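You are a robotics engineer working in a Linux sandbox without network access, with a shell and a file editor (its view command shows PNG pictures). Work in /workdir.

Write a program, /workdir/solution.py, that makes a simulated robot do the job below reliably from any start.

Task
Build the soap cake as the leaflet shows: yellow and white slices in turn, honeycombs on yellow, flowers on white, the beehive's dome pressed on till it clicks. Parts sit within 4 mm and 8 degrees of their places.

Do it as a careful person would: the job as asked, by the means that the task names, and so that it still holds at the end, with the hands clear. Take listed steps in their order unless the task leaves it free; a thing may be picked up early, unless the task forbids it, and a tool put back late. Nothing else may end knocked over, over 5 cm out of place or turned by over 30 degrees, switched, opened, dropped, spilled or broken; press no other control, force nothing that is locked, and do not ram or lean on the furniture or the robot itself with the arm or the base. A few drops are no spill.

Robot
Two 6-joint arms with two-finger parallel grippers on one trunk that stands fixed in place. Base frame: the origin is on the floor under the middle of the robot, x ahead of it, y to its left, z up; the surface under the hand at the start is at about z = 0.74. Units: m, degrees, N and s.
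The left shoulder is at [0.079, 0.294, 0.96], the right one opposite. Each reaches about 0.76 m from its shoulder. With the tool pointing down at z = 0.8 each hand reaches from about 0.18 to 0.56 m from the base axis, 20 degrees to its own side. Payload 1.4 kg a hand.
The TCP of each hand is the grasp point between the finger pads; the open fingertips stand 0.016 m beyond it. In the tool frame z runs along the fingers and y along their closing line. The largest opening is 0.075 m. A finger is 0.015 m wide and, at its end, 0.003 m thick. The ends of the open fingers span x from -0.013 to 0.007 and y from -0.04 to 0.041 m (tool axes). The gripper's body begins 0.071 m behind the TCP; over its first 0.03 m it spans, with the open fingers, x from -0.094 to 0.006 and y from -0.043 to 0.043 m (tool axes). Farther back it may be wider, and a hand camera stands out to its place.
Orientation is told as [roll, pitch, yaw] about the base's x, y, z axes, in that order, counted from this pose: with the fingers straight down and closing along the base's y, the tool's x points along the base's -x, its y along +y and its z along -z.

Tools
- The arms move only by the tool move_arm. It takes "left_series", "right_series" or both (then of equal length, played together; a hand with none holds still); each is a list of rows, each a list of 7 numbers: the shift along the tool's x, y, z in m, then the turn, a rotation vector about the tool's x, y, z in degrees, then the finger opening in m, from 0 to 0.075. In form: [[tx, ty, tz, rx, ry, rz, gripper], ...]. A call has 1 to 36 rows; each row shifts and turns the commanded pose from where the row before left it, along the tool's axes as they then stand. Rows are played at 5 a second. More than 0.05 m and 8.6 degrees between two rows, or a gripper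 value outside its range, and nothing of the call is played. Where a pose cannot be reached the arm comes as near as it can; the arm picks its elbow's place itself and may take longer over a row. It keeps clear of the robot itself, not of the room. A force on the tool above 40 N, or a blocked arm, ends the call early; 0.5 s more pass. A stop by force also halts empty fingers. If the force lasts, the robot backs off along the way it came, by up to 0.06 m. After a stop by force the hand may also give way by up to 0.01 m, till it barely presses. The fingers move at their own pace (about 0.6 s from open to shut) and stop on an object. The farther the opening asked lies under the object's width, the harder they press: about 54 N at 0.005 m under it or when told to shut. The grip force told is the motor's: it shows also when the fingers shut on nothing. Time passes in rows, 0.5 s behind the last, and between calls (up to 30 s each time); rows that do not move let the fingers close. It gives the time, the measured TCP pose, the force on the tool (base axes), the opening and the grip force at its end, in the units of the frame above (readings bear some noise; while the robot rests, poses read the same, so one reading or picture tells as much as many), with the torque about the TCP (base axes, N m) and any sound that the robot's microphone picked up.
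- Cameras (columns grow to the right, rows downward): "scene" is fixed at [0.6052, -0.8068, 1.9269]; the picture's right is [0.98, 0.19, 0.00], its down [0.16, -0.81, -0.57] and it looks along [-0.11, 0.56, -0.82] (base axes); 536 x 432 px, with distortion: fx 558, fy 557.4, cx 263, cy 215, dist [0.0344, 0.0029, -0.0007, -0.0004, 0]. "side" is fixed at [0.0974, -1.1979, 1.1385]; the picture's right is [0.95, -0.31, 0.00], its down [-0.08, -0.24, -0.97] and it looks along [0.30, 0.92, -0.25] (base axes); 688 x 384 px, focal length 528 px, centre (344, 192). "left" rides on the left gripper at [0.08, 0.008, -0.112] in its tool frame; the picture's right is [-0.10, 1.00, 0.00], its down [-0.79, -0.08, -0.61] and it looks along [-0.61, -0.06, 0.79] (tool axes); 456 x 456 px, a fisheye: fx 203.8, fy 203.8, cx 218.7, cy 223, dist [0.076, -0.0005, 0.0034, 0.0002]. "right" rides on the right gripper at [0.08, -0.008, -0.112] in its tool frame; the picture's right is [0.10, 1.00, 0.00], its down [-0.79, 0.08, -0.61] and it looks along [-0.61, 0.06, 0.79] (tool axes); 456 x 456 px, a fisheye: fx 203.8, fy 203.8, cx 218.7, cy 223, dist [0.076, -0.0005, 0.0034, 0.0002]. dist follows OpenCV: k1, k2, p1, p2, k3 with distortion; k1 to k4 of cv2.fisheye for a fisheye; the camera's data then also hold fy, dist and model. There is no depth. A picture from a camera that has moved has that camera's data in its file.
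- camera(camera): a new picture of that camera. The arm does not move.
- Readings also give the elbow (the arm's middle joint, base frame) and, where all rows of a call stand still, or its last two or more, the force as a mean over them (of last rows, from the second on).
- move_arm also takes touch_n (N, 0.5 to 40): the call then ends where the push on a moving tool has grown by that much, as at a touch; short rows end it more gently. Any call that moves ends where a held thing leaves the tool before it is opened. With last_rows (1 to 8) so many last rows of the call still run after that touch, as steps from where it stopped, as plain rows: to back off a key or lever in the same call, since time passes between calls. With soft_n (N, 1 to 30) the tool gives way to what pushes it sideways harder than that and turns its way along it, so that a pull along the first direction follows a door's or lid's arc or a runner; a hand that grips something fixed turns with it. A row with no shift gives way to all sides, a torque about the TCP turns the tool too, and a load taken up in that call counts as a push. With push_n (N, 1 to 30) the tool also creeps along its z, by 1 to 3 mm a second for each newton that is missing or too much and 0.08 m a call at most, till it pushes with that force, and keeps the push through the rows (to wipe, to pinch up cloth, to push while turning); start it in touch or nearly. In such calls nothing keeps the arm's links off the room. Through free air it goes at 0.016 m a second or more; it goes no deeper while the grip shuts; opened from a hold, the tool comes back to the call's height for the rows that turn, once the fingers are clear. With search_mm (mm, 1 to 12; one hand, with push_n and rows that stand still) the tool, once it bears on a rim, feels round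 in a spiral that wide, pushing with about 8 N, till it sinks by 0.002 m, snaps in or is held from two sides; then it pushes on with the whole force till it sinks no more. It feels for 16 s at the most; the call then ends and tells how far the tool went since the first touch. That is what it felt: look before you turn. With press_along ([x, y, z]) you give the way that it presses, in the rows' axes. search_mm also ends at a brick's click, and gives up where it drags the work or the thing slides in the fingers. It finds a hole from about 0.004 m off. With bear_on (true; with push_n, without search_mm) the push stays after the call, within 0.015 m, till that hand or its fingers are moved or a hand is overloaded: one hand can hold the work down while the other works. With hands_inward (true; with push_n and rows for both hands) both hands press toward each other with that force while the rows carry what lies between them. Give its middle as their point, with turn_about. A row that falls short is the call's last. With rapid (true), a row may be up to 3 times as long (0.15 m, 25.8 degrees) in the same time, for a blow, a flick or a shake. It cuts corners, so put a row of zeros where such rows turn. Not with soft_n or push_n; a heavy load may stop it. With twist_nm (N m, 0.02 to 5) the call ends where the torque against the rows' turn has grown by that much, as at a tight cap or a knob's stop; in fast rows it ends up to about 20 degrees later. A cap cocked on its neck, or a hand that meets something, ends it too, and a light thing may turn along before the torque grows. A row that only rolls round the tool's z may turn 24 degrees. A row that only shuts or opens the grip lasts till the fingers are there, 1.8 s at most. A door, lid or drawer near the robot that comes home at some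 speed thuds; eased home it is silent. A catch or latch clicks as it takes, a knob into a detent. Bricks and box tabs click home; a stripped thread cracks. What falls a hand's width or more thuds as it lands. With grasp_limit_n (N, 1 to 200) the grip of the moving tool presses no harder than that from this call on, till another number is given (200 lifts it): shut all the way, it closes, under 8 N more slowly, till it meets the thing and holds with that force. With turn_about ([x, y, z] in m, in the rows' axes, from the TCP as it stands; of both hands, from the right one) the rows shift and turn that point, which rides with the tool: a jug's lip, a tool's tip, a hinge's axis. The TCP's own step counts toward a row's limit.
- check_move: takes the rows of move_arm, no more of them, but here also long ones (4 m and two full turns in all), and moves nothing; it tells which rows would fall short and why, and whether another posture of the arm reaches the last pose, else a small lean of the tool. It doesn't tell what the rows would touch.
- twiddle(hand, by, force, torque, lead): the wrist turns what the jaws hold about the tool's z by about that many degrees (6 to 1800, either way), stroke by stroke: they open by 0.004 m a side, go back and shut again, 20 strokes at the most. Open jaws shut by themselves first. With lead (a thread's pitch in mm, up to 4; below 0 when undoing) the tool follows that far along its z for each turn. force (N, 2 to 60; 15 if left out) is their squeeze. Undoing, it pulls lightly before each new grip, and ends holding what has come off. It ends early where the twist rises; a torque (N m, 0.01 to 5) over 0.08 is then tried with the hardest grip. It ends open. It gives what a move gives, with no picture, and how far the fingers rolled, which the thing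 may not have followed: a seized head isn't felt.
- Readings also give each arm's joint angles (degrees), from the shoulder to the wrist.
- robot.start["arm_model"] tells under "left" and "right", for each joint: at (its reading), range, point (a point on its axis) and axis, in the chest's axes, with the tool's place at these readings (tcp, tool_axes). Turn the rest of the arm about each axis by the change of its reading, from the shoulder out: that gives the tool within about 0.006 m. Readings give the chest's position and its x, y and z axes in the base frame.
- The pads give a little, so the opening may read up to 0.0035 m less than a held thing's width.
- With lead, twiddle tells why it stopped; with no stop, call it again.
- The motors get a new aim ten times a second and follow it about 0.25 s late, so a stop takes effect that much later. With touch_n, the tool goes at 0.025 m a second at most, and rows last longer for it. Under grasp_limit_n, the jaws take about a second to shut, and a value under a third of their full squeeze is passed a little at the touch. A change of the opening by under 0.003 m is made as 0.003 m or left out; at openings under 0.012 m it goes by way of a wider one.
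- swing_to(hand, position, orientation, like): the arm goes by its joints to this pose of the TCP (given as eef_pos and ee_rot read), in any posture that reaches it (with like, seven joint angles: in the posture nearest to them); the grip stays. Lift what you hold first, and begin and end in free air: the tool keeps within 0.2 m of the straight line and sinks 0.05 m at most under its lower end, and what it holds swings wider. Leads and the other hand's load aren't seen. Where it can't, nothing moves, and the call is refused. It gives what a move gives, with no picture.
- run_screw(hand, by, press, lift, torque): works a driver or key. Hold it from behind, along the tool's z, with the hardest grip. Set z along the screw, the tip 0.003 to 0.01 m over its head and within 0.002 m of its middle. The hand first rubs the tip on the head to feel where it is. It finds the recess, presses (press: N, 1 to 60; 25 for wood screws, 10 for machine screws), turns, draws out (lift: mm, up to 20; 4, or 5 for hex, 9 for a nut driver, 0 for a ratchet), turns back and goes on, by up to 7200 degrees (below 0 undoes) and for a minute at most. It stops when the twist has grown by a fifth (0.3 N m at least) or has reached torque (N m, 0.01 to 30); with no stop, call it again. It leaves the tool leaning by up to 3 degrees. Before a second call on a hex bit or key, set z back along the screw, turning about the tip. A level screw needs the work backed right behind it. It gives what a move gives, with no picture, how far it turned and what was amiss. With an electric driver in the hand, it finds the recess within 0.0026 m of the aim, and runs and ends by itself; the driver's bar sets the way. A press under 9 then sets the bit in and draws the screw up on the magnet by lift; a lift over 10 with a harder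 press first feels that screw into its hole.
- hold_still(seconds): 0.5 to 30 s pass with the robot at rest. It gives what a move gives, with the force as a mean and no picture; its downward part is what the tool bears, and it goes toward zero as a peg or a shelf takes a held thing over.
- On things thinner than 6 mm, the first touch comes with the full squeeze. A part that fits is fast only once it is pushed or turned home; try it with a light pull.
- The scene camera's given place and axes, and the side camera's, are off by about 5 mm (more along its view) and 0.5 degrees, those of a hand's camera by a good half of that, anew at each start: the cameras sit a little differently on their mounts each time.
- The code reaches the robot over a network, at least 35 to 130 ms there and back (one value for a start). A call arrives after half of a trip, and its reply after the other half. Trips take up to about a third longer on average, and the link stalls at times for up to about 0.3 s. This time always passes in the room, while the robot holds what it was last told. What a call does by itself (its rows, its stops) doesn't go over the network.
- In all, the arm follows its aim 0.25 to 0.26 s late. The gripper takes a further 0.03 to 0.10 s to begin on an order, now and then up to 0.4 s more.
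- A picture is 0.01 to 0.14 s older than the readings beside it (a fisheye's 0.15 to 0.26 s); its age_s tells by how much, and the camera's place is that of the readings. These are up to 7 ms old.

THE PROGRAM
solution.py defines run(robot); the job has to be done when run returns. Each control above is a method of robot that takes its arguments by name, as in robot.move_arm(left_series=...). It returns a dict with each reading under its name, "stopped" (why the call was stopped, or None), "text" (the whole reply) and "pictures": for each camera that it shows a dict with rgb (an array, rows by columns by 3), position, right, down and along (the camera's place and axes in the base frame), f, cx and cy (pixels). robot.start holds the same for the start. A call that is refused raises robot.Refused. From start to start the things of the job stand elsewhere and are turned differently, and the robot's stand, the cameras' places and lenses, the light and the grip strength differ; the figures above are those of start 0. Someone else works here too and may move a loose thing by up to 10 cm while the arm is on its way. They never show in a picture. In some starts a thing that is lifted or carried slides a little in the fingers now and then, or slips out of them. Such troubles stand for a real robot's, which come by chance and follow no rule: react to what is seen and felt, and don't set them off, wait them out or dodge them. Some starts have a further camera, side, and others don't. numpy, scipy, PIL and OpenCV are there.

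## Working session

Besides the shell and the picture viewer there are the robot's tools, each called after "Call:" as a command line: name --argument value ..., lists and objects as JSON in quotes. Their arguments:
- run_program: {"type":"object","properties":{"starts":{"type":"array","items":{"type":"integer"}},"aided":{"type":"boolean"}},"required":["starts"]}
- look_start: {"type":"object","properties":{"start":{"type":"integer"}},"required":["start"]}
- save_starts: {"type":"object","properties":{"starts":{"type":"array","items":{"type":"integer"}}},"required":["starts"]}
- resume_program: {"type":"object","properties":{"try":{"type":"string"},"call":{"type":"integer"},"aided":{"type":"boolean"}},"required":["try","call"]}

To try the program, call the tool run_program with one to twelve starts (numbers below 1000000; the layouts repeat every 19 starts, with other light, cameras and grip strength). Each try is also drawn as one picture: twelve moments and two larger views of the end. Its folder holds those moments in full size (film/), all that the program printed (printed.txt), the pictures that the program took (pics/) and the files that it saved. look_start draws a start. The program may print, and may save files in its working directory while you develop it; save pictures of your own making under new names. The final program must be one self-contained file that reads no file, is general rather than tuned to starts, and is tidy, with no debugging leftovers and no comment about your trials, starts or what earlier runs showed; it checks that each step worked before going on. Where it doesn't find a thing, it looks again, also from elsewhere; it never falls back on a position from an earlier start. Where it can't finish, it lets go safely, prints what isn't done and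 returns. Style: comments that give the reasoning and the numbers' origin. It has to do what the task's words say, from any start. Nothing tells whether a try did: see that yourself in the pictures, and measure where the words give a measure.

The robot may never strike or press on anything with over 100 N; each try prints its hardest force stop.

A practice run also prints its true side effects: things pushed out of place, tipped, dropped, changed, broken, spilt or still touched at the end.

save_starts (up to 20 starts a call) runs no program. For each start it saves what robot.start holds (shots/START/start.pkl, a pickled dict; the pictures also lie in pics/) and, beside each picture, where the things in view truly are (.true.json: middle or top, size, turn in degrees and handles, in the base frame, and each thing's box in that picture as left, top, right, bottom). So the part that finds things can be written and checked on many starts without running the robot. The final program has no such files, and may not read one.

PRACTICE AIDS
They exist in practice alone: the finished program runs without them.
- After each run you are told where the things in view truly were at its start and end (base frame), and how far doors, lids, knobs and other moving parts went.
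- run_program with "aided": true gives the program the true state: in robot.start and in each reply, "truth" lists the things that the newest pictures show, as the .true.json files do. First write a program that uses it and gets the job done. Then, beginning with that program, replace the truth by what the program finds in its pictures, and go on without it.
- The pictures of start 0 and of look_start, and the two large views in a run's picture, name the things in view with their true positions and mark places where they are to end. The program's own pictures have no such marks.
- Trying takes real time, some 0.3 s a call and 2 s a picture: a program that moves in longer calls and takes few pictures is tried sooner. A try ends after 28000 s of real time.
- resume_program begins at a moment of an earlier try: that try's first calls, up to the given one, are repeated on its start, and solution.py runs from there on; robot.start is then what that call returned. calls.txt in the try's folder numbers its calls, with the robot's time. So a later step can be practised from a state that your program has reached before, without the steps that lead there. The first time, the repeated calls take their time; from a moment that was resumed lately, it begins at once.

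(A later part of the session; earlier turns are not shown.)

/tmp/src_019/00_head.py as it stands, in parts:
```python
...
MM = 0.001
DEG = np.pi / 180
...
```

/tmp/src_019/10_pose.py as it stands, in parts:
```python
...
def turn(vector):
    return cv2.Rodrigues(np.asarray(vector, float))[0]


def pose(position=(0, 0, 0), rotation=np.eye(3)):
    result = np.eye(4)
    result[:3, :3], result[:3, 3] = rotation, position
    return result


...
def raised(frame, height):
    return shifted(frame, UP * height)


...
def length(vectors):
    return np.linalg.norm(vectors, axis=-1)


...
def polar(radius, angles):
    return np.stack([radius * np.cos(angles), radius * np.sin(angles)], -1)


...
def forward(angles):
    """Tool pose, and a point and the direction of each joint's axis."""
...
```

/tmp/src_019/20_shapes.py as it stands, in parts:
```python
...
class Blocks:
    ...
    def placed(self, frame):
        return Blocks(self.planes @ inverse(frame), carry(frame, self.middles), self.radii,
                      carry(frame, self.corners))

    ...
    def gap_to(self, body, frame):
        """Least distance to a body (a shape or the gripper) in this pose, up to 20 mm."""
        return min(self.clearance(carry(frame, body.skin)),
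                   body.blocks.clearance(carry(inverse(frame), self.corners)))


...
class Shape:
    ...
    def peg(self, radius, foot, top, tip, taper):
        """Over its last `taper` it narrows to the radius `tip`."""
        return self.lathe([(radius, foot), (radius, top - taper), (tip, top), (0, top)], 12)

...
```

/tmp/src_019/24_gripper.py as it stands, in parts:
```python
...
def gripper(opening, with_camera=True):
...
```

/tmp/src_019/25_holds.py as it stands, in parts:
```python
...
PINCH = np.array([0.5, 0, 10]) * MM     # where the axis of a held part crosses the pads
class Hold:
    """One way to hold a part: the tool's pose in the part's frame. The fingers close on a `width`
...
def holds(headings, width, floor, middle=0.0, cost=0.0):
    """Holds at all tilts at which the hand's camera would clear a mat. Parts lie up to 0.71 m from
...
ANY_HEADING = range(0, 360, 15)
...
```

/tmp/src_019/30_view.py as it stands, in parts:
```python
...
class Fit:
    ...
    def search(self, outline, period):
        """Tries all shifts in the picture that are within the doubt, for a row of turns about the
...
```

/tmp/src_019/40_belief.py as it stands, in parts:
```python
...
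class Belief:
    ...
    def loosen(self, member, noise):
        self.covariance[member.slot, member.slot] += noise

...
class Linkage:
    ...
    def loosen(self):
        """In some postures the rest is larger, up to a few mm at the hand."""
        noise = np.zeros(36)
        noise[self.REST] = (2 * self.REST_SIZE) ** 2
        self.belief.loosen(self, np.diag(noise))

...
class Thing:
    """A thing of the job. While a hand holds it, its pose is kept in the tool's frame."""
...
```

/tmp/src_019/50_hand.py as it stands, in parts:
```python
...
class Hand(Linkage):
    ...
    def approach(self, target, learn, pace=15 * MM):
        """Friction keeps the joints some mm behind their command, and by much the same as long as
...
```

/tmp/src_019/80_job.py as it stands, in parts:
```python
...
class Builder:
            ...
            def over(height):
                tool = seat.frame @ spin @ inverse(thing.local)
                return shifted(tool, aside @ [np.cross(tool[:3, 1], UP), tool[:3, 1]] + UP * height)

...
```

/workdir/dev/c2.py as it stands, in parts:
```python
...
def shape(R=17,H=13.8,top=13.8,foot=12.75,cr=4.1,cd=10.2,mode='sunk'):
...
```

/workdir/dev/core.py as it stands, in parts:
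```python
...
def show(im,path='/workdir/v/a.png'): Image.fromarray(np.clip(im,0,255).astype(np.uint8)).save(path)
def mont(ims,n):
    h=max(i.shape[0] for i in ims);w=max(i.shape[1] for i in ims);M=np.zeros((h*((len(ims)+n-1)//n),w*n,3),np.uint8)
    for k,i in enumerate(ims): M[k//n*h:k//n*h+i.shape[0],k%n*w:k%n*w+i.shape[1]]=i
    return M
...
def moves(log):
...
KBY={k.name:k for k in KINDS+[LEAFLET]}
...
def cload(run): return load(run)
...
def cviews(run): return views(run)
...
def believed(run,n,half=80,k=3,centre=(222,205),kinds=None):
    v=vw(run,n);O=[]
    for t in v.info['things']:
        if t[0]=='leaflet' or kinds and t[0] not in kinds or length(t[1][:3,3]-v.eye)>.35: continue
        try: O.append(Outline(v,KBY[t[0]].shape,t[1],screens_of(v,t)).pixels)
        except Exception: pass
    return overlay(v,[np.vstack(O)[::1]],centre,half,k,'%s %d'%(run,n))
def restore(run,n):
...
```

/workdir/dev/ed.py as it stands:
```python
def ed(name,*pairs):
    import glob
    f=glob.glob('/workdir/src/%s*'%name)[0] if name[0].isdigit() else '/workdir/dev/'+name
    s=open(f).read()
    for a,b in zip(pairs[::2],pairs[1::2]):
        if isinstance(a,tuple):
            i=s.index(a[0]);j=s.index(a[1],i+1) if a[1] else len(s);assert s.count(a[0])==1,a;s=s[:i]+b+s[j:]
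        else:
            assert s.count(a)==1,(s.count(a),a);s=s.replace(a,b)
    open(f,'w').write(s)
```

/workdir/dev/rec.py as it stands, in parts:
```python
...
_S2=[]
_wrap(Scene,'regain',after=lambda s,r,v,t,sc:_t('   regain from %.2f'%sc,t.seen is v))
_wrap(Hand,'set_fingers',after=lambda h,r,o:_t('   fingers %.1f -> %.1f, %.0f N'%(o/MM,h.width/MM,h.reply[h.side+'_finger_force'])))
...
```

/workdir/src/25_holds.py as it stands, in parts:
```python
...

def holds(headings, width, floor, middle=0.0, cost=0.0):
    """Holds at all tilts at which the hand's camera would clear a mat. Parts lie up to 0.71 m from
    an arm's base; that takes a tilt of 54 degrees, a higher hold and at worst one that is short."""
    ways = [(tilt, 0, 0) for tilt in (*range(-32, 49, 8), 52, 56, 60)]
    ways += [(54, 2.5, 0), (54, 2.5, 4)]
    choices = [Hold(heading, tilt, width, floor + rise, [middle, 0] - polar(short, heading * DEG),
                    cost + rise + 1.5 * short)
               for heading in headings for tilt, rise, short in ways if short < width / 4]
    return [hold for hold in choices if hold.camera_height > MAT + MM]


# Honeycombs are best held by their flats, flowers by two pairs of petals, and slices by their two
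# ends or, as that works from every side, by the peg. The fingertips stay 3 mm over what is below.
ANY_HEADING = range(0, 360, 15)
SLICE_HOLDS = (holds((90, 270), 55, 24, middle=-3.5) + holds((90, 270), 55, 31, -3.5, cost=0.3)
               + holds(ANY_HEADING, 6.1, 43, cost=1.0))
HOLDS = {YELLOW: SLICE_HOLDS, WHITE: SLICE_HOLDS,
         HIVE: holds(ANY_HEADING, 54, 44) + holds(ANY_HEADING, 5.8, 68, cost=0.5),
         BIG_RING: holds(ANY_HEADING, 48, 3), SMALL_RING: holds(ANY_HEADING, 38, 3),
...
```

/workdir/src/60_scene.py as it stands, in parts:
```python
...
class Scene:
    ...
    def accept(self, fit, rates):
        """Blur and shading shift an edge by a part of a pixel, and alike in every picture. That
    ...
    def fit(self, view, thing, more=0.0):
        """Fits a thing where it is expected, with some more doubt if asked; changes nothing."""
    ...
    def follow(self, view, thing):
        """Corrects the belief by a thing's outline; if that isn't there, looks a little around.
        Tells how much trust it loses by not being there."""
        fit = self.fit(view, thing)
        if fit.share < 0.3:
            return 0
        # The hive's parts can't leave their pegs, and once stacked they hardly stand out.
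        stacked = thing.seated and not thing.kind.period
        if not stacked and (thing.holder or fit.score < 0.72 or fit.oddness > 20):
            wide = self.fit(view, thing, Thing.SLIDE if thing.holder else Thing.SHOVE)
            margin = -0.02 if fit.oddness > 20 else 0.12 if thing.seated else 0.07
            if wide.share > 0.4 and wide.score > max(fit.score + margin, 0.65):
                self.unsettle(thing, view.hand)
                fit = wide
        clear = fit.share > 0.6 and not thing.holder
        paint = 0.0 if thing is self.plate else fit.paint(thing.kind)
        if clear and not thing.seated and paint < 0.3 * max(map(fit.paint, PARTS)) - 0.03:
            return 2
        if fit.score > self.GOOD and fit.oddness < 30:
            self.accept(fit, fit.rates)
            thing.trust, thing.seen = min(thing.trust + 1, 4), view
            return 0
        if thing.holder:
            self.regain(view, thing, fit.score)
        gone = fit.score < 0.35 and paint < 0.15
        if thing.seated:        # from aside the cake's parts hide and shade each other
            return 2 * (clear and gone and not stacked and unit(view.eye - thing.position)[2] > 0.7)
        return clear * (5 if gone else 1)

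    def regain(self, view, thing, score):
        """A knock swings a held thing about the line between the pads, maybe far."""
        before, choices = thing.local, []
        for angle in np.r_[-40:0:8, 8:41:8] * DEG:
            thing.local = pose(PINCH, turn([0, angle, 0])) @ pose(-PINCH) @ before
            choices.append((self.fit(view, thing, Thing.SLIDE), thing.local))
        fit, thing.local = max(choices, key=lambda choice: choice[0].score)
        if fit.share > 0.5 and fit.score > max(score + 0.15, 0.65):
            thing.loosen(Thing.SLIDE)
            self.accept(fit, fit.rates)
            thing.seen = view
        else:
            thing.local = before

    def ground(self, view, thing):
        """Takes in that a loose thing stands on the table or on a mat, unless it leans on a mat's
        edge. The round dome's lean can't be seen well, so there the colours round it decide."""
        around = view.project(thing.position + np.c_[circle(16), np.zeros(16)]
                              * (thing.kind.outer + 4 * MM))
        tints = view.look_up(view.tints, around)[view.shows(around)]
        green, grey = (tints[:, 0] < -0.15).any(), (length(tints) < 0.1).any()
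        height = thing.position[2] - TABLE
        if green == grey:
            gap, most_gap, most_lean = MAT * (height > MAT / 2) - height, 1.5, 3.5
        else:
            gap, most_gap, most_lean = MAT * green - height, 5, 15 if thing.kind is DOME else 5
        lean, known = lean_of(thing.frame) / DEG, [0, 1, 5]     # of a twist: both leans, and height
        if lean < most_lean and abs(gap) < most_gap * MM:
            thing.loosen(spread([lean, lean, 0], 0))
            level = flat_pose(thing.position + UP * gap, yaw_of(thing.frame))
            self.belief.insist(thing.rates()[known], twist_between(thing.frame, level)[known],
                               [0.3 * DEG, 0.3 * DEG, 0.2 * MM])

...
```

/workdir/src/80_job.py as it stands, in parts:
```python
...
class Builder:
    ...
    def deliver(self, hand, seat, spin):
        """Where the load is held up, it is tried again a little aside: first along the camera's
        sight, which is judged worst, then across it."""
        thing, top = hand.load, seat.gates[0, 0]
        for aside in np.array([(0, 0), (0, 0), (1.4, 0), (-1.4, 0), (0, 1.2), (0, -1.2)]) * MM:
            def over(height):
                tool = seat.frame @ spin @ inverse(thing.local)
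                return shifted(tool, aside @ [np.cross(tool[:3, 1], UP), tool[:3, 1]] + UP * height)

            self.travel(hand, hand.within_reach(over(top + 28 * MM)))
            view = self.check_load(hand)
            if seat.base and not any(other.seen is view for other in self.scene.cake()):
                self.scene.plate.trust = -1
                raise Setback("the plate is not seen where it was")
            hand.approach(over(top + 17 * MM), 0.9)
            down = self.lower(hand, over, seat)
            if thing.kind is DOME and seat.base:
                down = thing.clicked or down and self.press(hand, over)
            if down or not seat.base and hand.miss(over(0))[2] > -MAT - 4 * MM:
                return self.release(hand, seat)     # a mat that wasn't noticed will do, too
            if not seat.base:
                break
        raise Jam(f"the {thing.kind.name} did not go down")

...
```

```bash
cd /workdir/dev && python - <<'E'
from ed import ed
ed('60',"self.regain(view, thing, fit.score)","self.regain(view, thing, fit)",
("    def regain(self","    def ground("),'''    def regain(self, view, thing, missed):
        """A knock swings a held thing about the line between the pads, maybe far. A pose that hides
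        most of its edges scores well too easily, so the length of the outline counts as well."""
        def merit(fit):
            return fit.score * np.sqrt(fit.size)

        before, choices = thing.local, []
        for angle in np.arange(-40, 41, 8) * DEG:
            thing.local = pose(PINCH, turn([0, angle, 0])) @ pose(-PINCH) @ before
            choices.append((self.fit(view, thing, Thing.SLIDE), thing.local))
        fit, thing.local = max(choices, key=lambda choice: merit(choice[0]))
        if fit.share > 0.5 and fit.score > self.GOOD and merit(fit) > 1.15 * merit(missed):
            thing.loosen(Thing.SLIDE)
            self.accept(fit, fit.rates)
            thing.seen = view
        else:
            thing.local = before

''')
ed('25',("def holds(","    return [hold for"),'''def holds(headings, width, floor, middle=0.0, cost=0.0, shyness=0.0):
    """Holds at all tilts at which the hand's camera would clear a mat. Parts lie up to 0.71 m from
    an arm's base; that takes a tilt of 54 degrees, a higher hold and at worst one that is short.
    Under a tilt of 8 degrees the camera looks steeply down; each such degree costs `shyness`."""
    ways = [(tilt, 0, 0) for tilt in (*range(-32, 49, 8), 52, 56, 60)]
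    ways += [(54, 2.5, 0), (54, 2.5, 4)]
    choices = [Hold(heading, tilt, width, floor + rise, [middle, 0] - polar(short, heading * DEG),
                    cost + rise + 1.5 * short + shyness * max(8 - tilt, 0))
               for heading in headings for tilt, rise, short in ways if short < width / 4]
''',"""# ends or, as that works from every side, by the peg. The fingertips stay 3 mm over what is below.
""","""# ends or, as that works from every side, by the peg. The fingertips stay 3 mm over what is below.
# Seen along its axis, the tall hive hides its own foot, which is what has to go between the slices.
""","""HIVE: holds(ANY_HEADING, 54, 44) + holds(ANY_HEADING, 5.8, 68, cost=0.5),""","""HIVE: (holds(ANY_HEADING, 54, 44, shyness=0.12)
                + holds(ANY_HEADING, 5.8, 68, cost=0.5, shyness=0.12)),""")
ed('80',"""        for aside in np.array([(0, 0), (0, 0), (1.4, 0), (-1.4, 0), (0, 1.2), (0, -1.2)]) * MM:
""","""        for aside in np.array([(0, 0), (0, 0), (1.4, 0), (-1.4, 0), (0, 1.2), (0, -1.2)]) * MM:
""","""            hand.approach(over(top + 17 * MM), 0.9)
""","""            if aside.any() and thing.seen is not view:
                break       # it has shifted in the fingers in some unknown way
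            hand.approach(over(top + 17 * MM), 0.9)
""")
ed('rec.py',"'   regain from %.2f'%sc","'   regain from %.2f'%sc.score")
E
grep -n "SETBACK" ../runs/019_start{58,62,66,75}/trace.txt | cut -c1-140
```

```text
../runs/019_start58/trace.txt:685:744 SETBACK the flower did not go down 
../runs/019_start62/trace.txt:446:525 SETBACK the fingers shut to 0.0 mm on the dome 
../runs/019_start62/trace.txt:451:529 SETBACK the dome is not seen where it was 
../runs/019_start66/trace.txt:515:595 SETBACK the honeycomb is not seen where it was 
../runs/019_start66/trace.txt:526:607 SETBACK no hold takes the honeycomb to its place 
../runs/019_start66/trace.txt:569:653 SETBACK the flower is not seen where it was 
../runs/019_start75/trace.txt:9:58 SETBACK the yellow slice is not seen where it was 
../runs/019_start75/trace.txt:375:448 SETBACK no hold takes the dome to its place 
../runs/019_start75/trace.txt:636:727 SETBACK no hold takes the flower to its place 
```

```bash
cd /workdir/dev && awk '$1>=655 && $1<=770' ../runs/019_start58/trace.txt | grep -v "END\|fingers" | awk '!/  z / || $1>=690 && $1<=712' | cut -c1-110 | head -75; echo; awk '$1>=508 && $1<=545' ../runs/019_start62/trace.txt | cut -c1-110 | head -40
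```

```text
661    held True moved [-0.9 0.8 -0.2 1.1 0.0 0.7]
661  DELIVER spot [240 0 740] head 53 tilt 33 slack 46
663    held True moved [-0.0 0.2 -0.1 0.1 0.1 -0.1]
666    held True moved [-0.0 0.2 -0.1 0.1 0.0 -0.1]
668    sunk True [0.2 0.2 -1.1]
669    unsettle flower [443 220 796] seated
669    unsettle white slice [442 222 755] seated
669    held True moved [-0.0 0.1 -0.1 -0.0 -0.0 -0.1]
673  PLACED [-0.1 0.8 1.7] yaw -1.2 lean 0.8 trust 4
673 FETCH flower [240 1 742] lean 1 left w 30 floor 3 head -9 tilt 9 slack 64
677    ground z 1.9 lean 0.5 -> z 0.1 swell -0.3%
680    unsettle flower [240 0 740] 
685    held True moved [-0.1 1.2 -0.1 0.6 -0.3 -0.1]
685  DELIVER seat 15 [441 308 795] head -22 tilt 9 slack 51
687    held True moved [0.1 -0.2 -0.0 0.0 0.0 -0.1]
690    held True moved [-0.1 -0.4 -0.0 -0.0 0.0 -0.1]
691     z 90.6 miss [1.4 0.7 1.0] lead [0.7 -1.6 -1.6] F [-2 -0 -0]
692     z 105.6 miss [-0.8 0.9 5.1] lead [0.7 -1.6 -1.6] F [0 0 -2]
693     z 96.6 miss [-1.3 0.9 -2.0] lead [-0.1 -1.0 -2.8] F [-1 1 1]
694    held True moved [0.1 -0.3 0.2 -0.0 -0.0 -0.1]
695     z 90.5 miss [1.4 1.3 1.3] lead [0.6 -0.4 -2.2] F [-2 0 0]
696     z 105.5 miss [-0.3 1.2 6.6] lead [0.6 -0.4 -2.2] F [0 0 -2]
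697     z 96.5 miss [-0.1 1.2 -0.1] lead [0.5 0.3 -2.2] F [0 0 1]
698    held True moved [0.1 -0.2 0.1 0.0 -0.0 -0.1]
699     z 90.4 miss [-0.5 1.0 -0.2] lead [0.3 0.8 -2.4] F [1 -0 0]
700     z 82.4 miss [-0.7 -0.4 -0.2] lead [0.1 0.7 -2.4] F [0 0 2]
701     z 73.4 miss [-0.2 1.0 -3.5] lead [0.0 1.0 -3.5] F [-2 -0 11]
701    sunk False [-0.2 1.0 -3.5]
703    held True moved [0.0 -0.0 -0.1 0.0 0.0 -0.0]
704     z 104.3 miss [-0.6 -1.0 -3.7] lead [-0.6 -0.9 -3.3] F [0 -0 2]
705     z 96.3 miss [1.3 1.0 1.6] lead [0.2 -0.3 -2.3] F [-2 0 1]
706    held True moved [0.2 -0.1 0.1 0.0 -0.0 -0.1]
707     z 90.3 miss [-0.4 1.3 0.8] lead [0.0 0.3 -1.9] F [1 0 1]
708     z 105.3 miss [-0.1 1.2 5.8] lead [0.0 0.3 -1.9] F [-0 0 -1]
709     z 96.3 miss [-0.5 0.8 -0.5] lead [-0.3 0.8 -2.2] F [1 -0 2]
710    held True moved [-0.0 -0.1 0.0 0.0 -0.0 -0.1]
711     z 90.2 miss [0.1 0.0 -0.7] lead [-0.3 0.8 -2.6] F [-1 0 1]
712     z 82.2 miss [-0.7 -0.0 0.4] lead [-0.5 0.8 -2.4] F [0 -1 1]
713    sunk False [-0.2 0.9 -4.1]
715    held True moved [-0.0 -0.0 -0.1 0.0 0.1 -0.0]
718    held True moved [-0.1 -0.0 -0.0 0.0 -0.0 -0.0]
721    sunk False [0.6 1.1 -5.5]
723    held True moved [0.1 0.1 -0.1 0.0 -0.0 -0.0]
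726    held True moved [0.0 -0.2 0.0 -0.0 0.0 -0.0]
728    sunk False [0.9 -0.7 -12.6]
730    held True moved [-0.1 0.0 -0.0 -0.0 0.0 -0.0]
733    held True moved [0.0 -0.0 0.0 -0.0 -0.0 -0.0]
736    sunk False [-0.1 1.5 -4.5]
738    held True moved [0.0 0.0 -0.1 0.0 -0.0 0.0]
741    held True moved [-0.0 -0.1 0.1 -0.0 -0.0 -0.0]
744    sunk False [-0.4 -0.1 -5.2]
744 SETBACK the flower did not go down 
745  DELIVER spot [240 0 740] head -8 tilt 8 slack 63
747    held True moved [-0.1 0.5 -0.1 0.0 0.0 0.2]
750    held True moved [-0.1 0.5 -0.1 0.1 -0.0 0.1]
752    sunk True [-0.3 0.5 0.2]
753    held True moved [0.0 0.3 0.1 0.1 -0.0 0.0]
757  PLACED [-0.1 -0.1 -0.8] yaw -0.8 lean 0.4 trust 4
757 FETCH flower [240 -0 739] lean 0 left w 30 floor 3 head -9 tilt 8 slack 64
759    ground z -0.7 lean 0.4 -> z -0.0 swell -0.4%
767    held True moved [0.1 1.1 0.0 -0.0 -0.2 0.2]
767  DELIVER seat 15 [442 307 795] head -67 tilt 9 slack 47
769    unsettle flower [529 308 795] seated
769    held True moved [-0.1 -0.1 0.1 -0.2 -0.1 0.3]

508     z 115.4 miss [-0.1 0.3 -0.4] lead [0.2 -2.1 -2.3] F [0 -1 1]
509     z 106.6 miss [-0.1 0.2 -0.8] lead [0.2 -2.0 -2.6] F [-1 -1 2]
509    sunk True [-0.1 0.2 -0.8]
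510    held True moved [0.0 0.2 0.0 0.3 0.0 0.1]
510    take [-0.2 -0.1 0.8] yaw -0.0 lean 0.3
511    fingers 46.0 -> 46.0, 0 N
514  PLACED [0.1 0.2 -0.0] yaw -0.0 lean 0.1 trust 4
514 FETCH dome [646 -147 739] lean 3 right w 27 floor 4 head -4 tilt 26 slack 8
518    unsettle dome [646 -147 739] 
518    ground z -0.9 lean 3.5 -> z -0.0 swell 1.3%
519     z 51.7 miss [3.9 -0.2 -2.5] lead [2.7 -0.1 -1.7] F [-2 -1 1]
520     z 40.7 miss [5.5 0.6 0.2] lead [6.6 0.3 -1.6] F [-5 -2 1]
521    unsettle honeycomb [555 -208 746] 
522     z 24.7 miss [5.1 2.7 0.1] lead [10.2 2.2 -1.5] F [1 0 0]
523     z 20.7 miss [7.8 3.2 3.4] lead [14.0 4.4 0.9] F [4 1 4]
524     z 20.7 miss [1.7 1.3 -2.7] lead [14.0 4.4 0.9] F [-3 -1 0]
525    fingers 0.0 -> 0.0, 40 N
525 SETBACK the fingers shut to 0.0 mm on the dome 
526    fingers 39.0 -> 39.1, 0 N
527 FETCH dome [645 -148 740] lean 0 right w 27 floor 4 head -123 tilt -24 slack 2
529   distrust dome [645 -147 740] 5 -> -1
529   distrust dome [645 -147 740] 2 -> -3
529 SETBACK the dome is not seen where it was 
532 FOUND 4 4444 4444 4 4 4 1 4444 4441
532 FETCH dome [696 -131 738] lean 2 right w 27 floor 4 head -16 tilt 46 slack 26
534    ground z -2.1 lean 2.0 -> z -0.2 swell 1.4%
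535     z 49.8 miss [2.7 0.9 7.0] lead [1.9 0.6 4.2] F [6 2 -2]
536     z 38.8 miss [-1.0 -0.3 -5.0] lead [1.2 0.5 0.7] F [1 1 0]
538     z 22.7 miss [-0.2 0.2 -2.2] lead [1.1 0.6 -0.8] F [-6 -1 2]
539     z 18.7 miss [-1.0 0.0 -2.3] lead [0.4 0.6 -2.4] F [-2 -1 2]
540    fingers 0.0 -> 25.5, 52 N
542    held True moved [-0.4 1.6 -1.1 3.1 -0.3 1.2]
542  DELIVER spot [240 0 740] head 60 tilt 50 slack 39
544    held True moved [0.2 0.8 0.3 0.0 0.1 0.3]
545     z 39.0 miss [-1.3 1.1 -0.0] lead [-1.2 1.0 -0.0] F [0 0 2]
```

```bash
cd /workdir/dev && python - <<'E'
from core import *
run='019_start62'
for n,s,c,r,kw,rep in moves(cload(run)):
    if 515<=n<=526: print(n,s,c.round(1),(r-c).round(1),rep[s+'_ft_force'])
print([t[1][:3,3] for t in cviews(run)[521]['things'] if t[0]=='plate'])
ims=[believed(run,n,110,1.45,(222,170)) for n in (518,521,529,534)]
run='019_start58'
ims+=[believed(run,n,110,1.45,(222,170)) for n in (698,710,741,769)]
show(mont(ims,4))
b=restore(run,698);V=cviews(run)[698];held=[t for t in V['things'] if t[3]][0];T=V['tool'];T=raised(T,.7944+0-held[1][2,3])
for t in V['things']:
    if not t[3]:
        g=KBY[t[0]].shape.blocks.placed(t[1]).gap_to(gripper(30),T)
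        if g<.012: print(t[0],t[1][:3,3]/MM,g/MM)
import re
M=[]
for d in sorted(glob.glob('/workdir/runs/01[89]_*')):
    L=open(d+'/trace.txt').read().split('\n')
    for i,l in enumerate(L):
        if 'fingers 0.0' in l:
            m=np.array(re.search(r'miss \[(.*?)\]',L[i-1]).group(1).split(),float);M.append(m)
M=np.array(M);print(len(M),np.percentile(length(M),[50,75,90,95,99,100]),np.percentile(M[:,2],[0,1,5,25,50,75,95,99,100]),np.percentile(length(M[:,:2]),[50,90,99,100]))
E
```

```text
515 left [ 20.5   8.6   4.3 -11.2   0.7  -2.1] [-0.4  0.4 -0.6  0.  -0.5 -0.8] [1.5, 0.0, 0.4]
516 left [ 20.1   9.    3.8 -11.2   0.2  -2.9] [ 0.  -0.   0.  -0.1 -0.   0. ] [0.0, 0.1, 0.3]
517 right [ 15.1  75.6 -66.2 -38.3   0.8   3.7] [ 0.  -1.3  2.4 -1.7 -0.2 -0.4] [-5.4, -1.8, -0.7]
519 right [ 15.3  78.5 -69.1 -36.5   1.    4.1] [ 0.1 -0.5  0.7 -0.8 -0.1 -0.2] [-2.0, -1.2, 0.7]
520 right [ 15.2  79.1 -67.2 -38.6   1.    4. ] [ 0.  -0.4  0.5 -0.4 -0.1 -0.2] [-4.9, -1.9, 0.8]
522 right [ 15.1  80.5 -66.9 -41.    0.6   3. ] [-0.   0.8 -2.   1.5  0.2  0.7] [0.8, 0.5, 0.1]
523 right [ 15.2  81.  -66.9 -41.4   0.6   3. ] [-0.  -0.4  0.7  0.5  0.2  0.7] [3.8, 0.9, 4.2]
524 right [ 15.4  81.3 -68.2 -40.3   0.6   3.2] [-0.1 -0.1  0.2 -0.6  0.1  0.5] [-2.7, -1.0, 0.2]
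525 right [ 15.4  81.3 -68.2 -40.3   0.6   3.2] [-0.   1.2 -3.3  1.5  0.1  0.5] [-0.9, -1.5, 0.7]
526 right [ 15.4  81.3 -68.2 -40.3   0.6   3.2] [-0.1  1.2 -3.2  1.5  0.1  0.5] [-1.1, -0.6, 1.3]
[array([0.49, 0.05, 0.74])]
big ring [486.36 264.93 813.18] 6.439799514805777
small ring [486.52 265.48 826.99] 6.074947834612876
dome [486.06 265.34 841.17] 0.2871621321772384
yellow slice [484.75 325.07 754.38] 7.867358109822642
honeycomb [484.48 324.96 795.44] 6.905083420949956
honeycomb [424.07 264.11 795.52] 9.101808724541415
hive base [485.7  264.99 753.18] 9.400184411969436
yellow slice [424.11 263.88 754.66] 7.216775837013967
white slice [441.53 307.7  754.29] 2.584941314403899
403 [ 0.86  1.27  1.92  2.48  5.03 11.03] [-6.5  -2.3  -1.   -0.3   0.1   0.5   1.49  3.2   4.5 ] [ 0.63  1.38  3.71 10.99]
```

View /workdir/v/a.png

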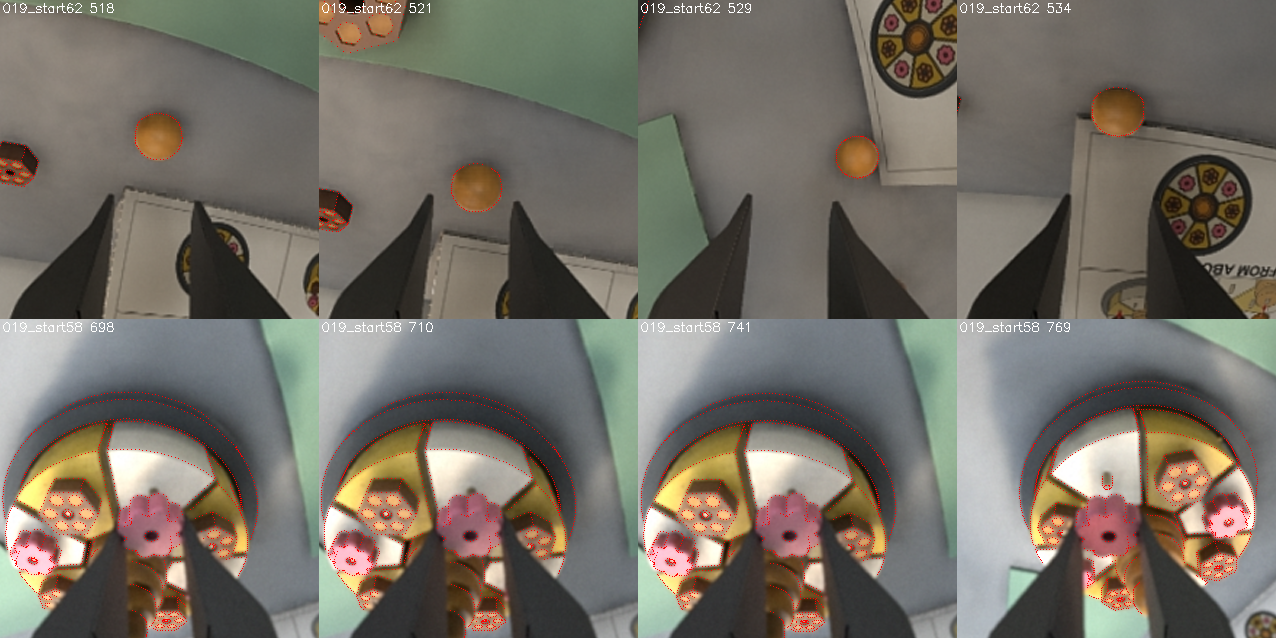

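```bash
cd /workdir/dev && python - <<'E'
from core import *
import re
for d in sorted(glob.glob('/workdir/runs/01[89]_*')):
    L=open(d+'/trace.txt').read().split('\n')
    for i,l in enumerate(L):
        if 'fingers 0.0' in l:
            m=np.array(re.search(r'miss \[(.*?)\]',L[i-1]).group(1).split(),float)
            if length(m)>2.6:
                f=[x for x in L[:i] if 'FETCH' in x][-1]
                print(d[-11:],f);print('      ',' | '.join(re.sub(r'.*miss ','',x) for x in L[i-3:i] if 'miss' in x),'=>',l.split('->')[1],L[i+1][-34:])
E
```

```text
018_start39 507 FETCH dome [722 -70 740] lean 0 right w 27 floor 6 head -7 tilt 54 slack 9
       [1.9 -0.3 0.1] lead [0.7 -0.5 -2.4] F [-0 -0 2] | [-2.8 -1.9 -3.0] lead [-1.3 -1.9 -4.5] F [-7 -3 2] | [1.8 0.9 4.5] lead [-0.0 -1.3 -1.4] F [2 1 1] =>  25.1, 52 N oved [-0.1 1.4 -0.0 -5.5 0.1 -1.9]
018_start40 471 FETCH big ring [660 -494 740] lean 0 right w 48 floor 3 head 5 tilt 40 slack 29
       [1.0 1.2 0.5] lead [1.7 1.9 -1.7] F [-4 2 1] | [-0.5 1.4 -1.6] lead [1.4 2.9 -2.9] F [-0 -0 1] | [1.6 -1.3 1.7] lead [2.5 2.0 -1.7] F [2 -1 1] =>  45.6, 50 N ved [-0.2 -0.1 0.4 -2.9 -0.0 -1.8]
018_start41 397 FETCH big ring [656 113 739] lean 1 left w 48 floor 3 head -11 tilt 33 slack 5
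       [5.3 -1.8 8.1] lead [2.0 -0.8 0.2] F [6 -2 -1] | [-4.6 1.3 -5.3] lead [-1.3 0.1 -3.5] F [-4 2 1] | [3.4 -1.1 3.2] lead [1.1 -0.7 -1.2] F [4 -1 3] =>  46.9, 52 N oved [0.3 -0.6 0.2 -3.9 -0.0 -0.8]
018_start49 314 FETCH hive base [650 167 742] lean 8 left w 54 floor 44 head -3 tilt 34 slack 23
       [-0.4 1.2 -4.9] lead [1.7 0.9 -2.0] F [0 0 2] | [-1.6 0.3 -1.4] lead [0.6 1.1 -2.9] F [-5 0 1] | [1.4 -0.6 2.4] lead [1.6 0.7 -1.2] F [1 -1 1] =>  52.9, 52 N oved [-0.1 -0.1 0.7 -1.6 0.5 -1.2]
018_start49 399 FETCH small ring [318 -124 739] lean 1 left w 38 floor 3 head 82 tilt 16 slack 32
       [-1.0 1.9 0.6] lead [-0.5 1.3 -2.7] F [-3 5 1] | [2.0 -0.9 -0.3] lead [0.9 0.6 -2.9] F [0 0 1] | [2.0 -1.2 1.4] lead [2.3 -0.2 -1.9] F [-3 5 1] =>  35.9, 52 N ved [0.1 -0.0 -0.1 -0.9 -0.3 -1.4]
018_start54 511 FETCH dome [676 -391 739] lean 2 right w 27 floor 4 head -6 tilt 34 slack 19
       [4.9 -3.0 6.3] lead [1.4 -0.8 1.5] F [6 -1 -2] | [-4.9 -1.2 -5.5] lead [-2.1 -1.6 -2.4] F [-7 1 1] | [4.8 -1.8 4.3] lead [1.3 -2.9 0.6] F [-2 1 3] =>  25.8, 55 N  unsettle dome [677 -391 768] held
018_start55 353 FETCH white slice [636 341 740] lean 0 left w 55 floor 24 head -122 tilt -16 slack 3
       [-5.9 0.9 -5.6] lead [-2.1 0.4 -3.9] F [-6 0 0] | [-1.4 0.4 2.5] lead [-3.1 0.7 -2.2] F [-7 1 1] =>  54.1, 59 N  unsettle hive base [744 247 740] 
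019_start57 1041 FETCH honeycomb [581 -189 745] lean 14 right w 30 floor 3 head -15 tilt 18 slack 27
       [-3.6 -1.3 -1.2] lead [-2.3 1.5 -2.3] F [-2 -0 0] | [3.9 0.6 3.0] lead [0.5 1.9 -0.2] F [7 -0 3] | [-3.6 -0.9 -3.4] lead [0.5 1.9 -0.2] F [-7 -1 1] =>  28.4, 54 N e moved [-0.7 2.2 0.7 3.0 0.3 1.0]
019_start58 420 FETCH dome [721 -74 739] lean 2 right w 27 floor 4 head -6 tilt 54 slack 10
       [7.2 1.0 -5.7] lead [5.5 2.3 -3.4] F [0 -0 0] | [10.6 2.9 0.9] lead [9.7 4.4 -2.8] F [-5 -2 2] | [10.6 2.9 0.9] lead [9.7 4.4 -2.8] F [-5 -1 0] =>  25.1, 52 N  moved [-0.6 0.7 0.1 -7.1 0.1 7.0]
019_start61 421 FETCH hive base [588 102 745] lean 0 left w 54 floor 44 head 1 tilt 24 slack 23
       [-0.3 -0.6 -2.1] lead [1.3 -0.2 -2.3] F [1 0 2] | [-0.8 0.1 -2.4] lead [0.7 -0.1 -4.0] F [0 0 1] | [0.9 -0.1 3.1] lead [0.7 -0.1 -4.0] F [2 -1 1] =>  52.8, 59 N ved [-0.2 -0.1 -0.1 -2.1 0.2 -3.7]
019_start61 985 FETCH flower [707 -336 741] lean 2 right w 30 floor 3 head -7 tilt 42 slack 26
       [2.8 0.0 3.2] lead [1.9 -0.1 -1.2] F [-7 1 1] | [-3.2 0.6 -2.1] lead [-0.3 0.3 -2.6] F [-9 1 2] | [0.6 0.4 4.4] lead [-0.3 0.3 -2.6] F [5 0 2] =>  29.0, 59 N oved [-0.1 -1.1 0.7 -2.0 0.0 -2.7]
019_start62 514 FETCH dome [646 -147 739] lean 3 right w 27 floor 4 head -4 tilt 26 slack 8
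       [5.1 2.7 0.1] lead [10.2 2.2 -1.5] F [1 0 0] | [7.8 3.2 3.4] lead [14.0 4.4 0.9] F [4 1 4] | [1.7 1.3 -2.7] lead [14.0 4.4 0.9] F [-3 -1 0] =>  0.0, 40 N ingers shut to 0.0 mm on the dome 
019_start63 314 FETCH white slice [637 22 740] lean 1 left w 55 floor 31 head 28 tilt 41 slack 13
       [-0.9 0.4 -5.6] lead [1.0 0.9 -2.9] F [-5 3 1] | [2.2 -1.2 9.2] lead [2.5 0.0 1.3] F [4 -2 -1] | [-3.8 2.3 -3.5] lead [2.5 0.0 1.3] F [-4 2 0] =>  53.6, 54 N  moved [-0.7 -0.1 0.6 6.9 0.6 1.3]
019_start66 410 FETCH small ring [677 -256 739] lean 1 right w 38 floor 3 head -7 tilt 33 slack 17
       [-0.7 -0.1 -1.7] lead [1.3 -1.0 -2.5] F [-1 1 2] | [2.3 0.2 1.8] lead [2.8 -0.8 -1.2] F [2 -0 3] | [-2.7 -0.2 -1.2] lead [2.8 -0.8 -1.2] F [-8 0 1] =>  35.5, 50 N  moved [0.2 -0.5 0.9 3.1 0.1 -0.8]
019_start66 596 FETCH honeycomb [770 -298 740] lean 0 right w 34 floor 6 head 4 tilt 54 slack 6
       [-0.7 1.6 -3.1] lead [1.4 1.1 -2.1] F [-3 0 1] | [-1.7 1.6 2.1] lead [0.2 2.2 -0.7] F [2 0 -1] | [-0.0 -0.2 3.2] lead [0.2 2.2 -0.7] F [7 -2 -2] =>  32.9, 50 N ed [-0.4 -1.5 -0.3 -5.1 -0.1 -2.5]
019_start67 340 FETCH white slice [648 49 740] lean 1 left w 55 floor 31 head 0 tilt 40 slack 23
       [-0.3 1.1 0.0] lead [0.1 -3.0 -0.9] F [-6 3 0] | [0.8 0.3 2.5] lead [0.7 -2.8 0.8] F [2 -2 -0] | [1.0 0.2 2.6] lead [0.7 -2.8 0.8] F [5 -2 -1] =>  54.4, 58 N oved [3.8 -0.1 3.0 -4.5 -0.6 -2.3]
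019_start67 642 FETCH honeycomb [671 -324 740] lean 0 right w 30 floor 3 head 29 tilt 32 slack 4
       [0.5 0.1 -3.1] lead [2.6 2.4 -1.5] F [-6 0 1] | [-3.5 -0.3 -1.7] lead [0.1 2.2 -2.7] F [-5 1 1] | [-1.2 -0.8 2.9] lead [0.1 2.2 -2.7] F [6 -0 1] =>  28.4, 58 N oved [-0.0 -0.4 -0.3 0.0 0.0 -2.6]
019_start75 345 FETCH hive base [647 104 739] lean 0 left w 54 floor 44 head 2 tilt 32 slack 7
       [-3.8 2.4 -1.5] lead [5.7 -3.0 -0.4] F [-4 1 1] | [-2.9 1.6 6.2] lead [3.6 -1.8 3.8] F [6 -2 -1] | [-5.6 2.4 -6.5] lead [3.6 -1.8 3.8] F [-6 2 -0] =>  52.9, 51 N nsettle small ring [589 -144 743] 
```

```bash
cd /workdir/dev && python - <<'E'
from core import *
for run,a,b in [('019_start57',1043,1051),('019_start75',347,356),('018_start54',513,520),('019_start63',316,325)]:
    print(run)
    for n,s,c,r,kw,rep in moves(cload(run)):
        if a<=n<=b:
            C=forward(c*DEG)[0];R=forward(r*DEG)[0]
            print(n,len(kw.get(s+'_series',[])),'cmd',(C[:3,3]/MM).round(1),'read-cmd',((R-C)[:3,3]/MM).round(1),'elbow %.1f'%c[2],(r-c).round(1),rep[s+'_ft_force'],rep['time_s'])
E
```

```text
019_start57
1044 5 cmd [ 523.6  109.6 -168.4] read-cmd [ 2.1 -1.6  2.9] elbow -55.6 [-0.1 -0.1 -0.4  0.   0.3 -0.4] [-6.4, -1.8, 0.0] 1778.3
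1045 5 cmd [ 521.4  110.5 -181.9] read-cmd [-1.  -2.1  0.7] elbow -51.9 [-0.1  0.3 -0.7  0.9  0.3 -0.4] [3.1, 1.1, 0.5] 1779.9
1047 4 cmd [ 524.4  111.7 -190.9] read-cmd [ 2.8 -0.8  2.5] elbow -59.1 [ 0.   0.1 -0.8  0.1  0.5 -0.3] [-1.6, -0.5, 0.5] 1781.7
1048 4 cmd [ 521.4  111.1 -195.9] read-cmd [-0.9 -2.   0.3] elbow -55.0 [-0.   0.2 -0.4  0.6  0.5 -0.3] [6.6, -0.3, 2.9] 1783.1
1049 3 cmd [ 524.8  111.5 -192.8] read-cmd [ 2.3 -1.2  2.4] elbow -58.9 [-0.   0.3 -1.1  0.4  0.5 -0.2] [-6.6, -0.6, 0.9] 1784.3
1050 4 cmd [ 524.8  111.5 -192.8] read-cmd [ 1.2 -1.2  1.1] elbow -58.9 [ 0.  -0.5  0.8 -0.6  0.5 -0.3] [4.3, 0.6, 2.4] 1785.8
1051 6 cmd [ 523.   109.3 -161.8] read-cmd [-0.4  0.1 -4.7] elbow -59.5 [ 0.   0.   1.  -0.9  0.1  0. ] [0.5, 1.1, -1.2] 1787.6
019_start75
348 6 cmd [ 590.9 -202.   -82. ] read-cmd [-1.1  1.6  2.1] elbow -69.2 [ 0.1 -0.  -0.5  0.8 -0.3 -0.4] [-3.0, 1.3, 1.1] 588.7
349 5 cmd [ 591.6 -206.2  -92.7] read-cmd [-1.5  2.  -1.6] elbow -66.6 [ 0.1  0.6 -1.1  1.2 -0.2 -0.1] [3.2, -0.2, -0.2] 590.2
351 8 cmd [ 603.5 -209.7 -143.2] read-cmd [-1.8  1.2  1.1] elbow -68.8 [ 0.   0.2 -0.8  1.2 -0.1 -0. ] [-3.8, 1.4, 1.0] 592.9
352 3 cmd [ 602.4 -208.6 -148.1] read-cmd [-2.4  1.6 -5.2] elbow -66.4 [ 0.  -0.2  1.3 -0.3 -0.2 -0.1] [5.6, -2.2, -0.8] 594.1
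353 4 cmd [ 600.4 -207.1 -143.3] read-cmd [1.9 0.  2.8] elbow -64.3 [ 0.   0.1 -0.5  0.  -0.2 -0.2] [-5.9, 1.9, -0.3] 595.5
354 4 cmd [ 600.4 -207.1 -143.3] read-cmd [2.8 0.7 3.5] elbow -64.3 [ 0.1  0.4 -1.3  0.4 -0.1 -0.1] [-3.4, 0.9, 0.7] 597.0
355 6 cmd [ 594.6 -203.4 -110. ] read-cmd [-1.2  1.  -5.8] elbow -59.4 [ 0.   0.7 -0.3  0.3 -0.1 -0.1] [6.9, -2.3, -1.7] 598.8
018_start54
514 5 cmd [ 615.7  -87.4 -166. ] read-cmd [2.8 0.1 3.9] elbow -58.6 [-0.1 -0.8  1.1 -1.2 -0.3  0.5] [-7.1, 0.8, 0.6] 822.2
515 5 cmd [ 613.6  -84.1 -179.7] read-cmd [-2.7  1.5 -4.1] elbow -54.0 [-0.   0.3  0.   0.5 -0.3  0.4] [5.9, -0.9, -1.8] 823.8
517 5 cmd [ 618.   -86.9 -189.8] read-cmd [3.3 0.9 3.8] elbow -57.2 [ 0.   0.1 -0.9  0.1 -0.1  0.6] [-6.9, 0.8, 0.8] 825.8
518 4 cmd [ 614.5  -88.8 -198. ] read-cmd [-2.7  2.4 -1.1] elbow -52.7 [ 0.1  0.3 -0.8  1.4 -0.1  0.6] [-2.0, 1.2, 2.9] 827.2
519 4 cmd [ 614.5  -88.8 -198. ] read-cmd [-3.   0.6 -1.1] elbow -52.7 [ 0.  -0.2  0.4  0.5  0.1  0.2] [4.7, -1.4, 2.0] 828.8
520 5 cmd [ 611.5  -88.2 -169.1] read-cmd [ 1.5  0.2 -1.3] elbow -55.0 [ 0.1  0.1  0.3 -0.8  0.1  0.1] [-3.0, 0.1, -1.7] 830.4
019_start63
317 6 cmd [ 586.8 -288.1 -116.8] read-cmd [ 1.2 -2.2  3.8] elbow -69.1 [ 0.  -0.5  0.4 -0.6  0.7  0.1] [-3.8, 1.3, 0.8] 521.3
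318 6 cmd [ 585.8 -287.3 -131.9] read-cmd [-2.3 -0.6 -5.3] elbow -62.1 [ 0.   0.8 -0.9  0.9  0.6 -0.1] [5.3, -3.4, -0.6] 523.1
320 6 cmd [ 588.9 -288.9 -147.8] read-cmd [-1.8 -0.7  1.3] elbow -60.2 [ 0.   0.7 -2.2  2.1  0.6  0.1] [-5.4, 3.2, 1.0] 525.5
321 5 cmd [ 586.9 -288.4 -159. ] read-cmd [-3.2 -0.4 -4.1] elbow -57.9 [-0.  -0.2  0.8  0.   0.6 -0.1] [3.9, -2.4, -0.7] 527.0
322 4 cmd [ 588.1 -290.  -152.4] read-cmd [ 0.5 -2.1  2. ] elbow -61.1 [ 0.  -1.   1.7 -1.5  0.6 -0. ] [-4.3, 2.3, 0.4] 528.4
323 4 cmd [ 588.1 -290.  -152.4] read-cmd [ 0.3 -1.8  3. ] elbow -61.1 [-0.  -1.3  2.2 -1.7  0.5 -0. ] [4.1, -3.3, 3.1] 530.0
324 6 cmd [ 585.7 -290.1 -119.5] read-cmd [-1.2  0.8 -7.8] elbow -60.3 [ 0.   1.2 -1.1  0.7 -0.   0. ] [0.7, 0.3, -3.1] 531.8
```

```bash
cd /workdir/dev; f(){ awk -v a=$2 -v b=$3 '$1>=a && $1<=b' ../runs/$1/trace.txt | grep -v "END\|fingers\|  z \|take " | cut -c1-110; echo; }; f 019_start66 588 622; f 019_start66 648 660;  f 019_start75 52 64; f 019_start75 432 470; f 019_start75 712 745
```

```text
590  PLACED [-0.1 -0.1 0.0] yaw 0.2 lean 0.0 trust 4
590 FETCH honeycomb [769 -297 741] lean 0 right w 34 floor 6 head 3 tilt 54 slack 1
592    ground z 1.2 lean 0.2 -> z 0.2 swell 0.0%
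595   distrust honeycomb [770 -298 740] 1 -> 3
595   distrust honeycomb [770 -298 740] 2 -> 1
595 SETBACK the honeycomb is not seen where it was 
596 FETCH honeycomb [770 -298 740] lean 0 right w 34 floor 6 head 4 tilt 54 slack 6
598    unsettle honeycomb [770 -298 740] 
598    ground z 2.3 lean 0.2 -> z 0.0 swell 0.0%
607    held True moved [-0.4 -1.5 -0.3 -5.1 -0.1 -2.5]
607 SETBACK no hold takes the honeycomb to its place 
608  DELIVER spot [240 0 740] head 31 tilt 44 slack 29
610    unsettle honeycomb [436 23 796] seated
610    held True moved [-0.0 -0.2 0.0 0.1 0.0 -0.1]
613    held True moved [0.0 -0.1 -0.0 0.0 0.0 -0.1]
615    sunk True [-0.1 0.3 0.2]
616    held True moved [0.0 -0.1 -0.1 0.1 -0.0 -0.1]
620  PLACED [0.2 1.1 0.2] yaw 0.8 lean 0.8 trust 4
620 FETCH honeycomb [240 1 740] lean 1 left w 30 floor 3 head -0 tilt -7 slack 39

648    unsettle yellow slice [558 25 755] seated
649  PLACED [-0.0 0.2 -0.0] yaw -0.5 lean 0.0 trust 4
649 FETCH flower [473 -460 742] lean 1 right w 30 floor 3 head 81 tilt 16 slack 34
653   distrust flower [473 -460 742] 5 -> -1
653   distrust flower [473 -460 742] 2 -> -3
653 SETBACK the flower is not seen where it was 
656 FOUND 4 4444 4444 4 4 4 4 4444 4441
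656 FETCH flower [494 -405 742] lean 1 right w 30 floor 3 head 27 tilt 15 slack 54
658    ground z 1.3 lean 1.1 -> z 0.1 swell -1.0%

52    unsettle flower [426 -330 746] 
54 FOUND 4 4431 4342 4 1 4 1 4441 4423
54 FETCH yellow slice [295 297 741] lean 1 left w 55 floor 24 head 76 tilt 0 slack 35
58   distrust yellow slice [294 297 740] 5 -> -4
58   distrust yellow slice [294 297 741] 2 -> -6
58 SETBACK the yellow slice is not seen where it was 
61 FOUND 4 4441 4342 4 1 4 1 4441 4423
61 FETCH yellow slice [502 315 746] lean 1 left w 55 floor 24 head -91 tilt -0 slack 32
63    ground z 6.7 lean 0.6 -> z 6.1 swell -0.2%

433    sunk True [0.6 0.1 -0.5]
434    held True moved [-0.2 -0.0 -0.2 0.1 -0.0 -0.0]
438  PLACED [0.2 0.2 0.2] yaw 0.0 lean 0.1 trust 4
438 FETCH dome [698 -379 739] lean 1 right w 27 floor 4 head -6 tilt 41 slack 24
440    ground z -0.5 lean 0.5 -> z -0.0 swell 0.1%
443    unsettle dome [698 -379 740] 
448    held True moved [1.2 0.5 0.8 -2.7 -0.3 -2.8]
448 SETBACK no hold takes the dome to its place 
449  DELIVER spot [240 0 740] head 48 tilt 32 slack 43
451    unsettle dome [243 -0 773] held
451    unsettle yellow slice [419 50 755] seated
451    held True moved [1.3 2.8 -0.3 -0.3 -0.2 1.4]
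454    held True moved [0.3 0.4 0.6 -0.2 0.1 0.5]
456    sunk True [-1.3 0.5 0.2]
457    held True moved [0.2 0.3 0.5 -0.1 0.1 0.2]
461  PLACED [-1.0 -1.2 -1.1] yaw 0.0 lean 1.0 trust 4
461 FETCH dome [239 -1 739] lean 1 left w 27 floor 4 head -16 tilt 17 slack 53
465    ground z 0.1 lean 0.7 -> z 0.0 swell -0.8%

713    held True moved [-0.2 0.1 0.0 -0.1 0.1 0.1]
717    held True moved [-0.1 0.1 -0.0 0.0 -0.0 0.0]
720    sunk True [0.4 0.0 -1.8]
721    held True moved [0.0 -0.2 0.0 -0.1 -0.0 0.0]
725  PLACED [0.1 1.0 0.5] yaw 0.6 lean 0.1 trust 4
727    unsettle flower [747 -308 736] 
727    ground z -1.5 lean 0.2 -> z -0.0 swell 0.0%
727 SETBACK no hold takes the flower to its place 
728 FETCH flower [753 -305 740] lean 0 right w 30 floor 3 head 19 tilt 52 slack 6
730    ground z 0.0 lean 0.0 -> z 0.0 swell 0.0%
738    held True moved [0.4 -0.3 0.1 0.7 -0.4 -1.7]
738  DELIVER spot [280 0 740] head 60 tilt 52 slack 37
740    held True moved [0.1 -0.1 0.1 -0.0 0.2 0.0]
743    held True moved [0.0 -0.0 0.1 0.0 0.1 -0.0]
745    sunk True [0.1 0.6 -0.2]
```

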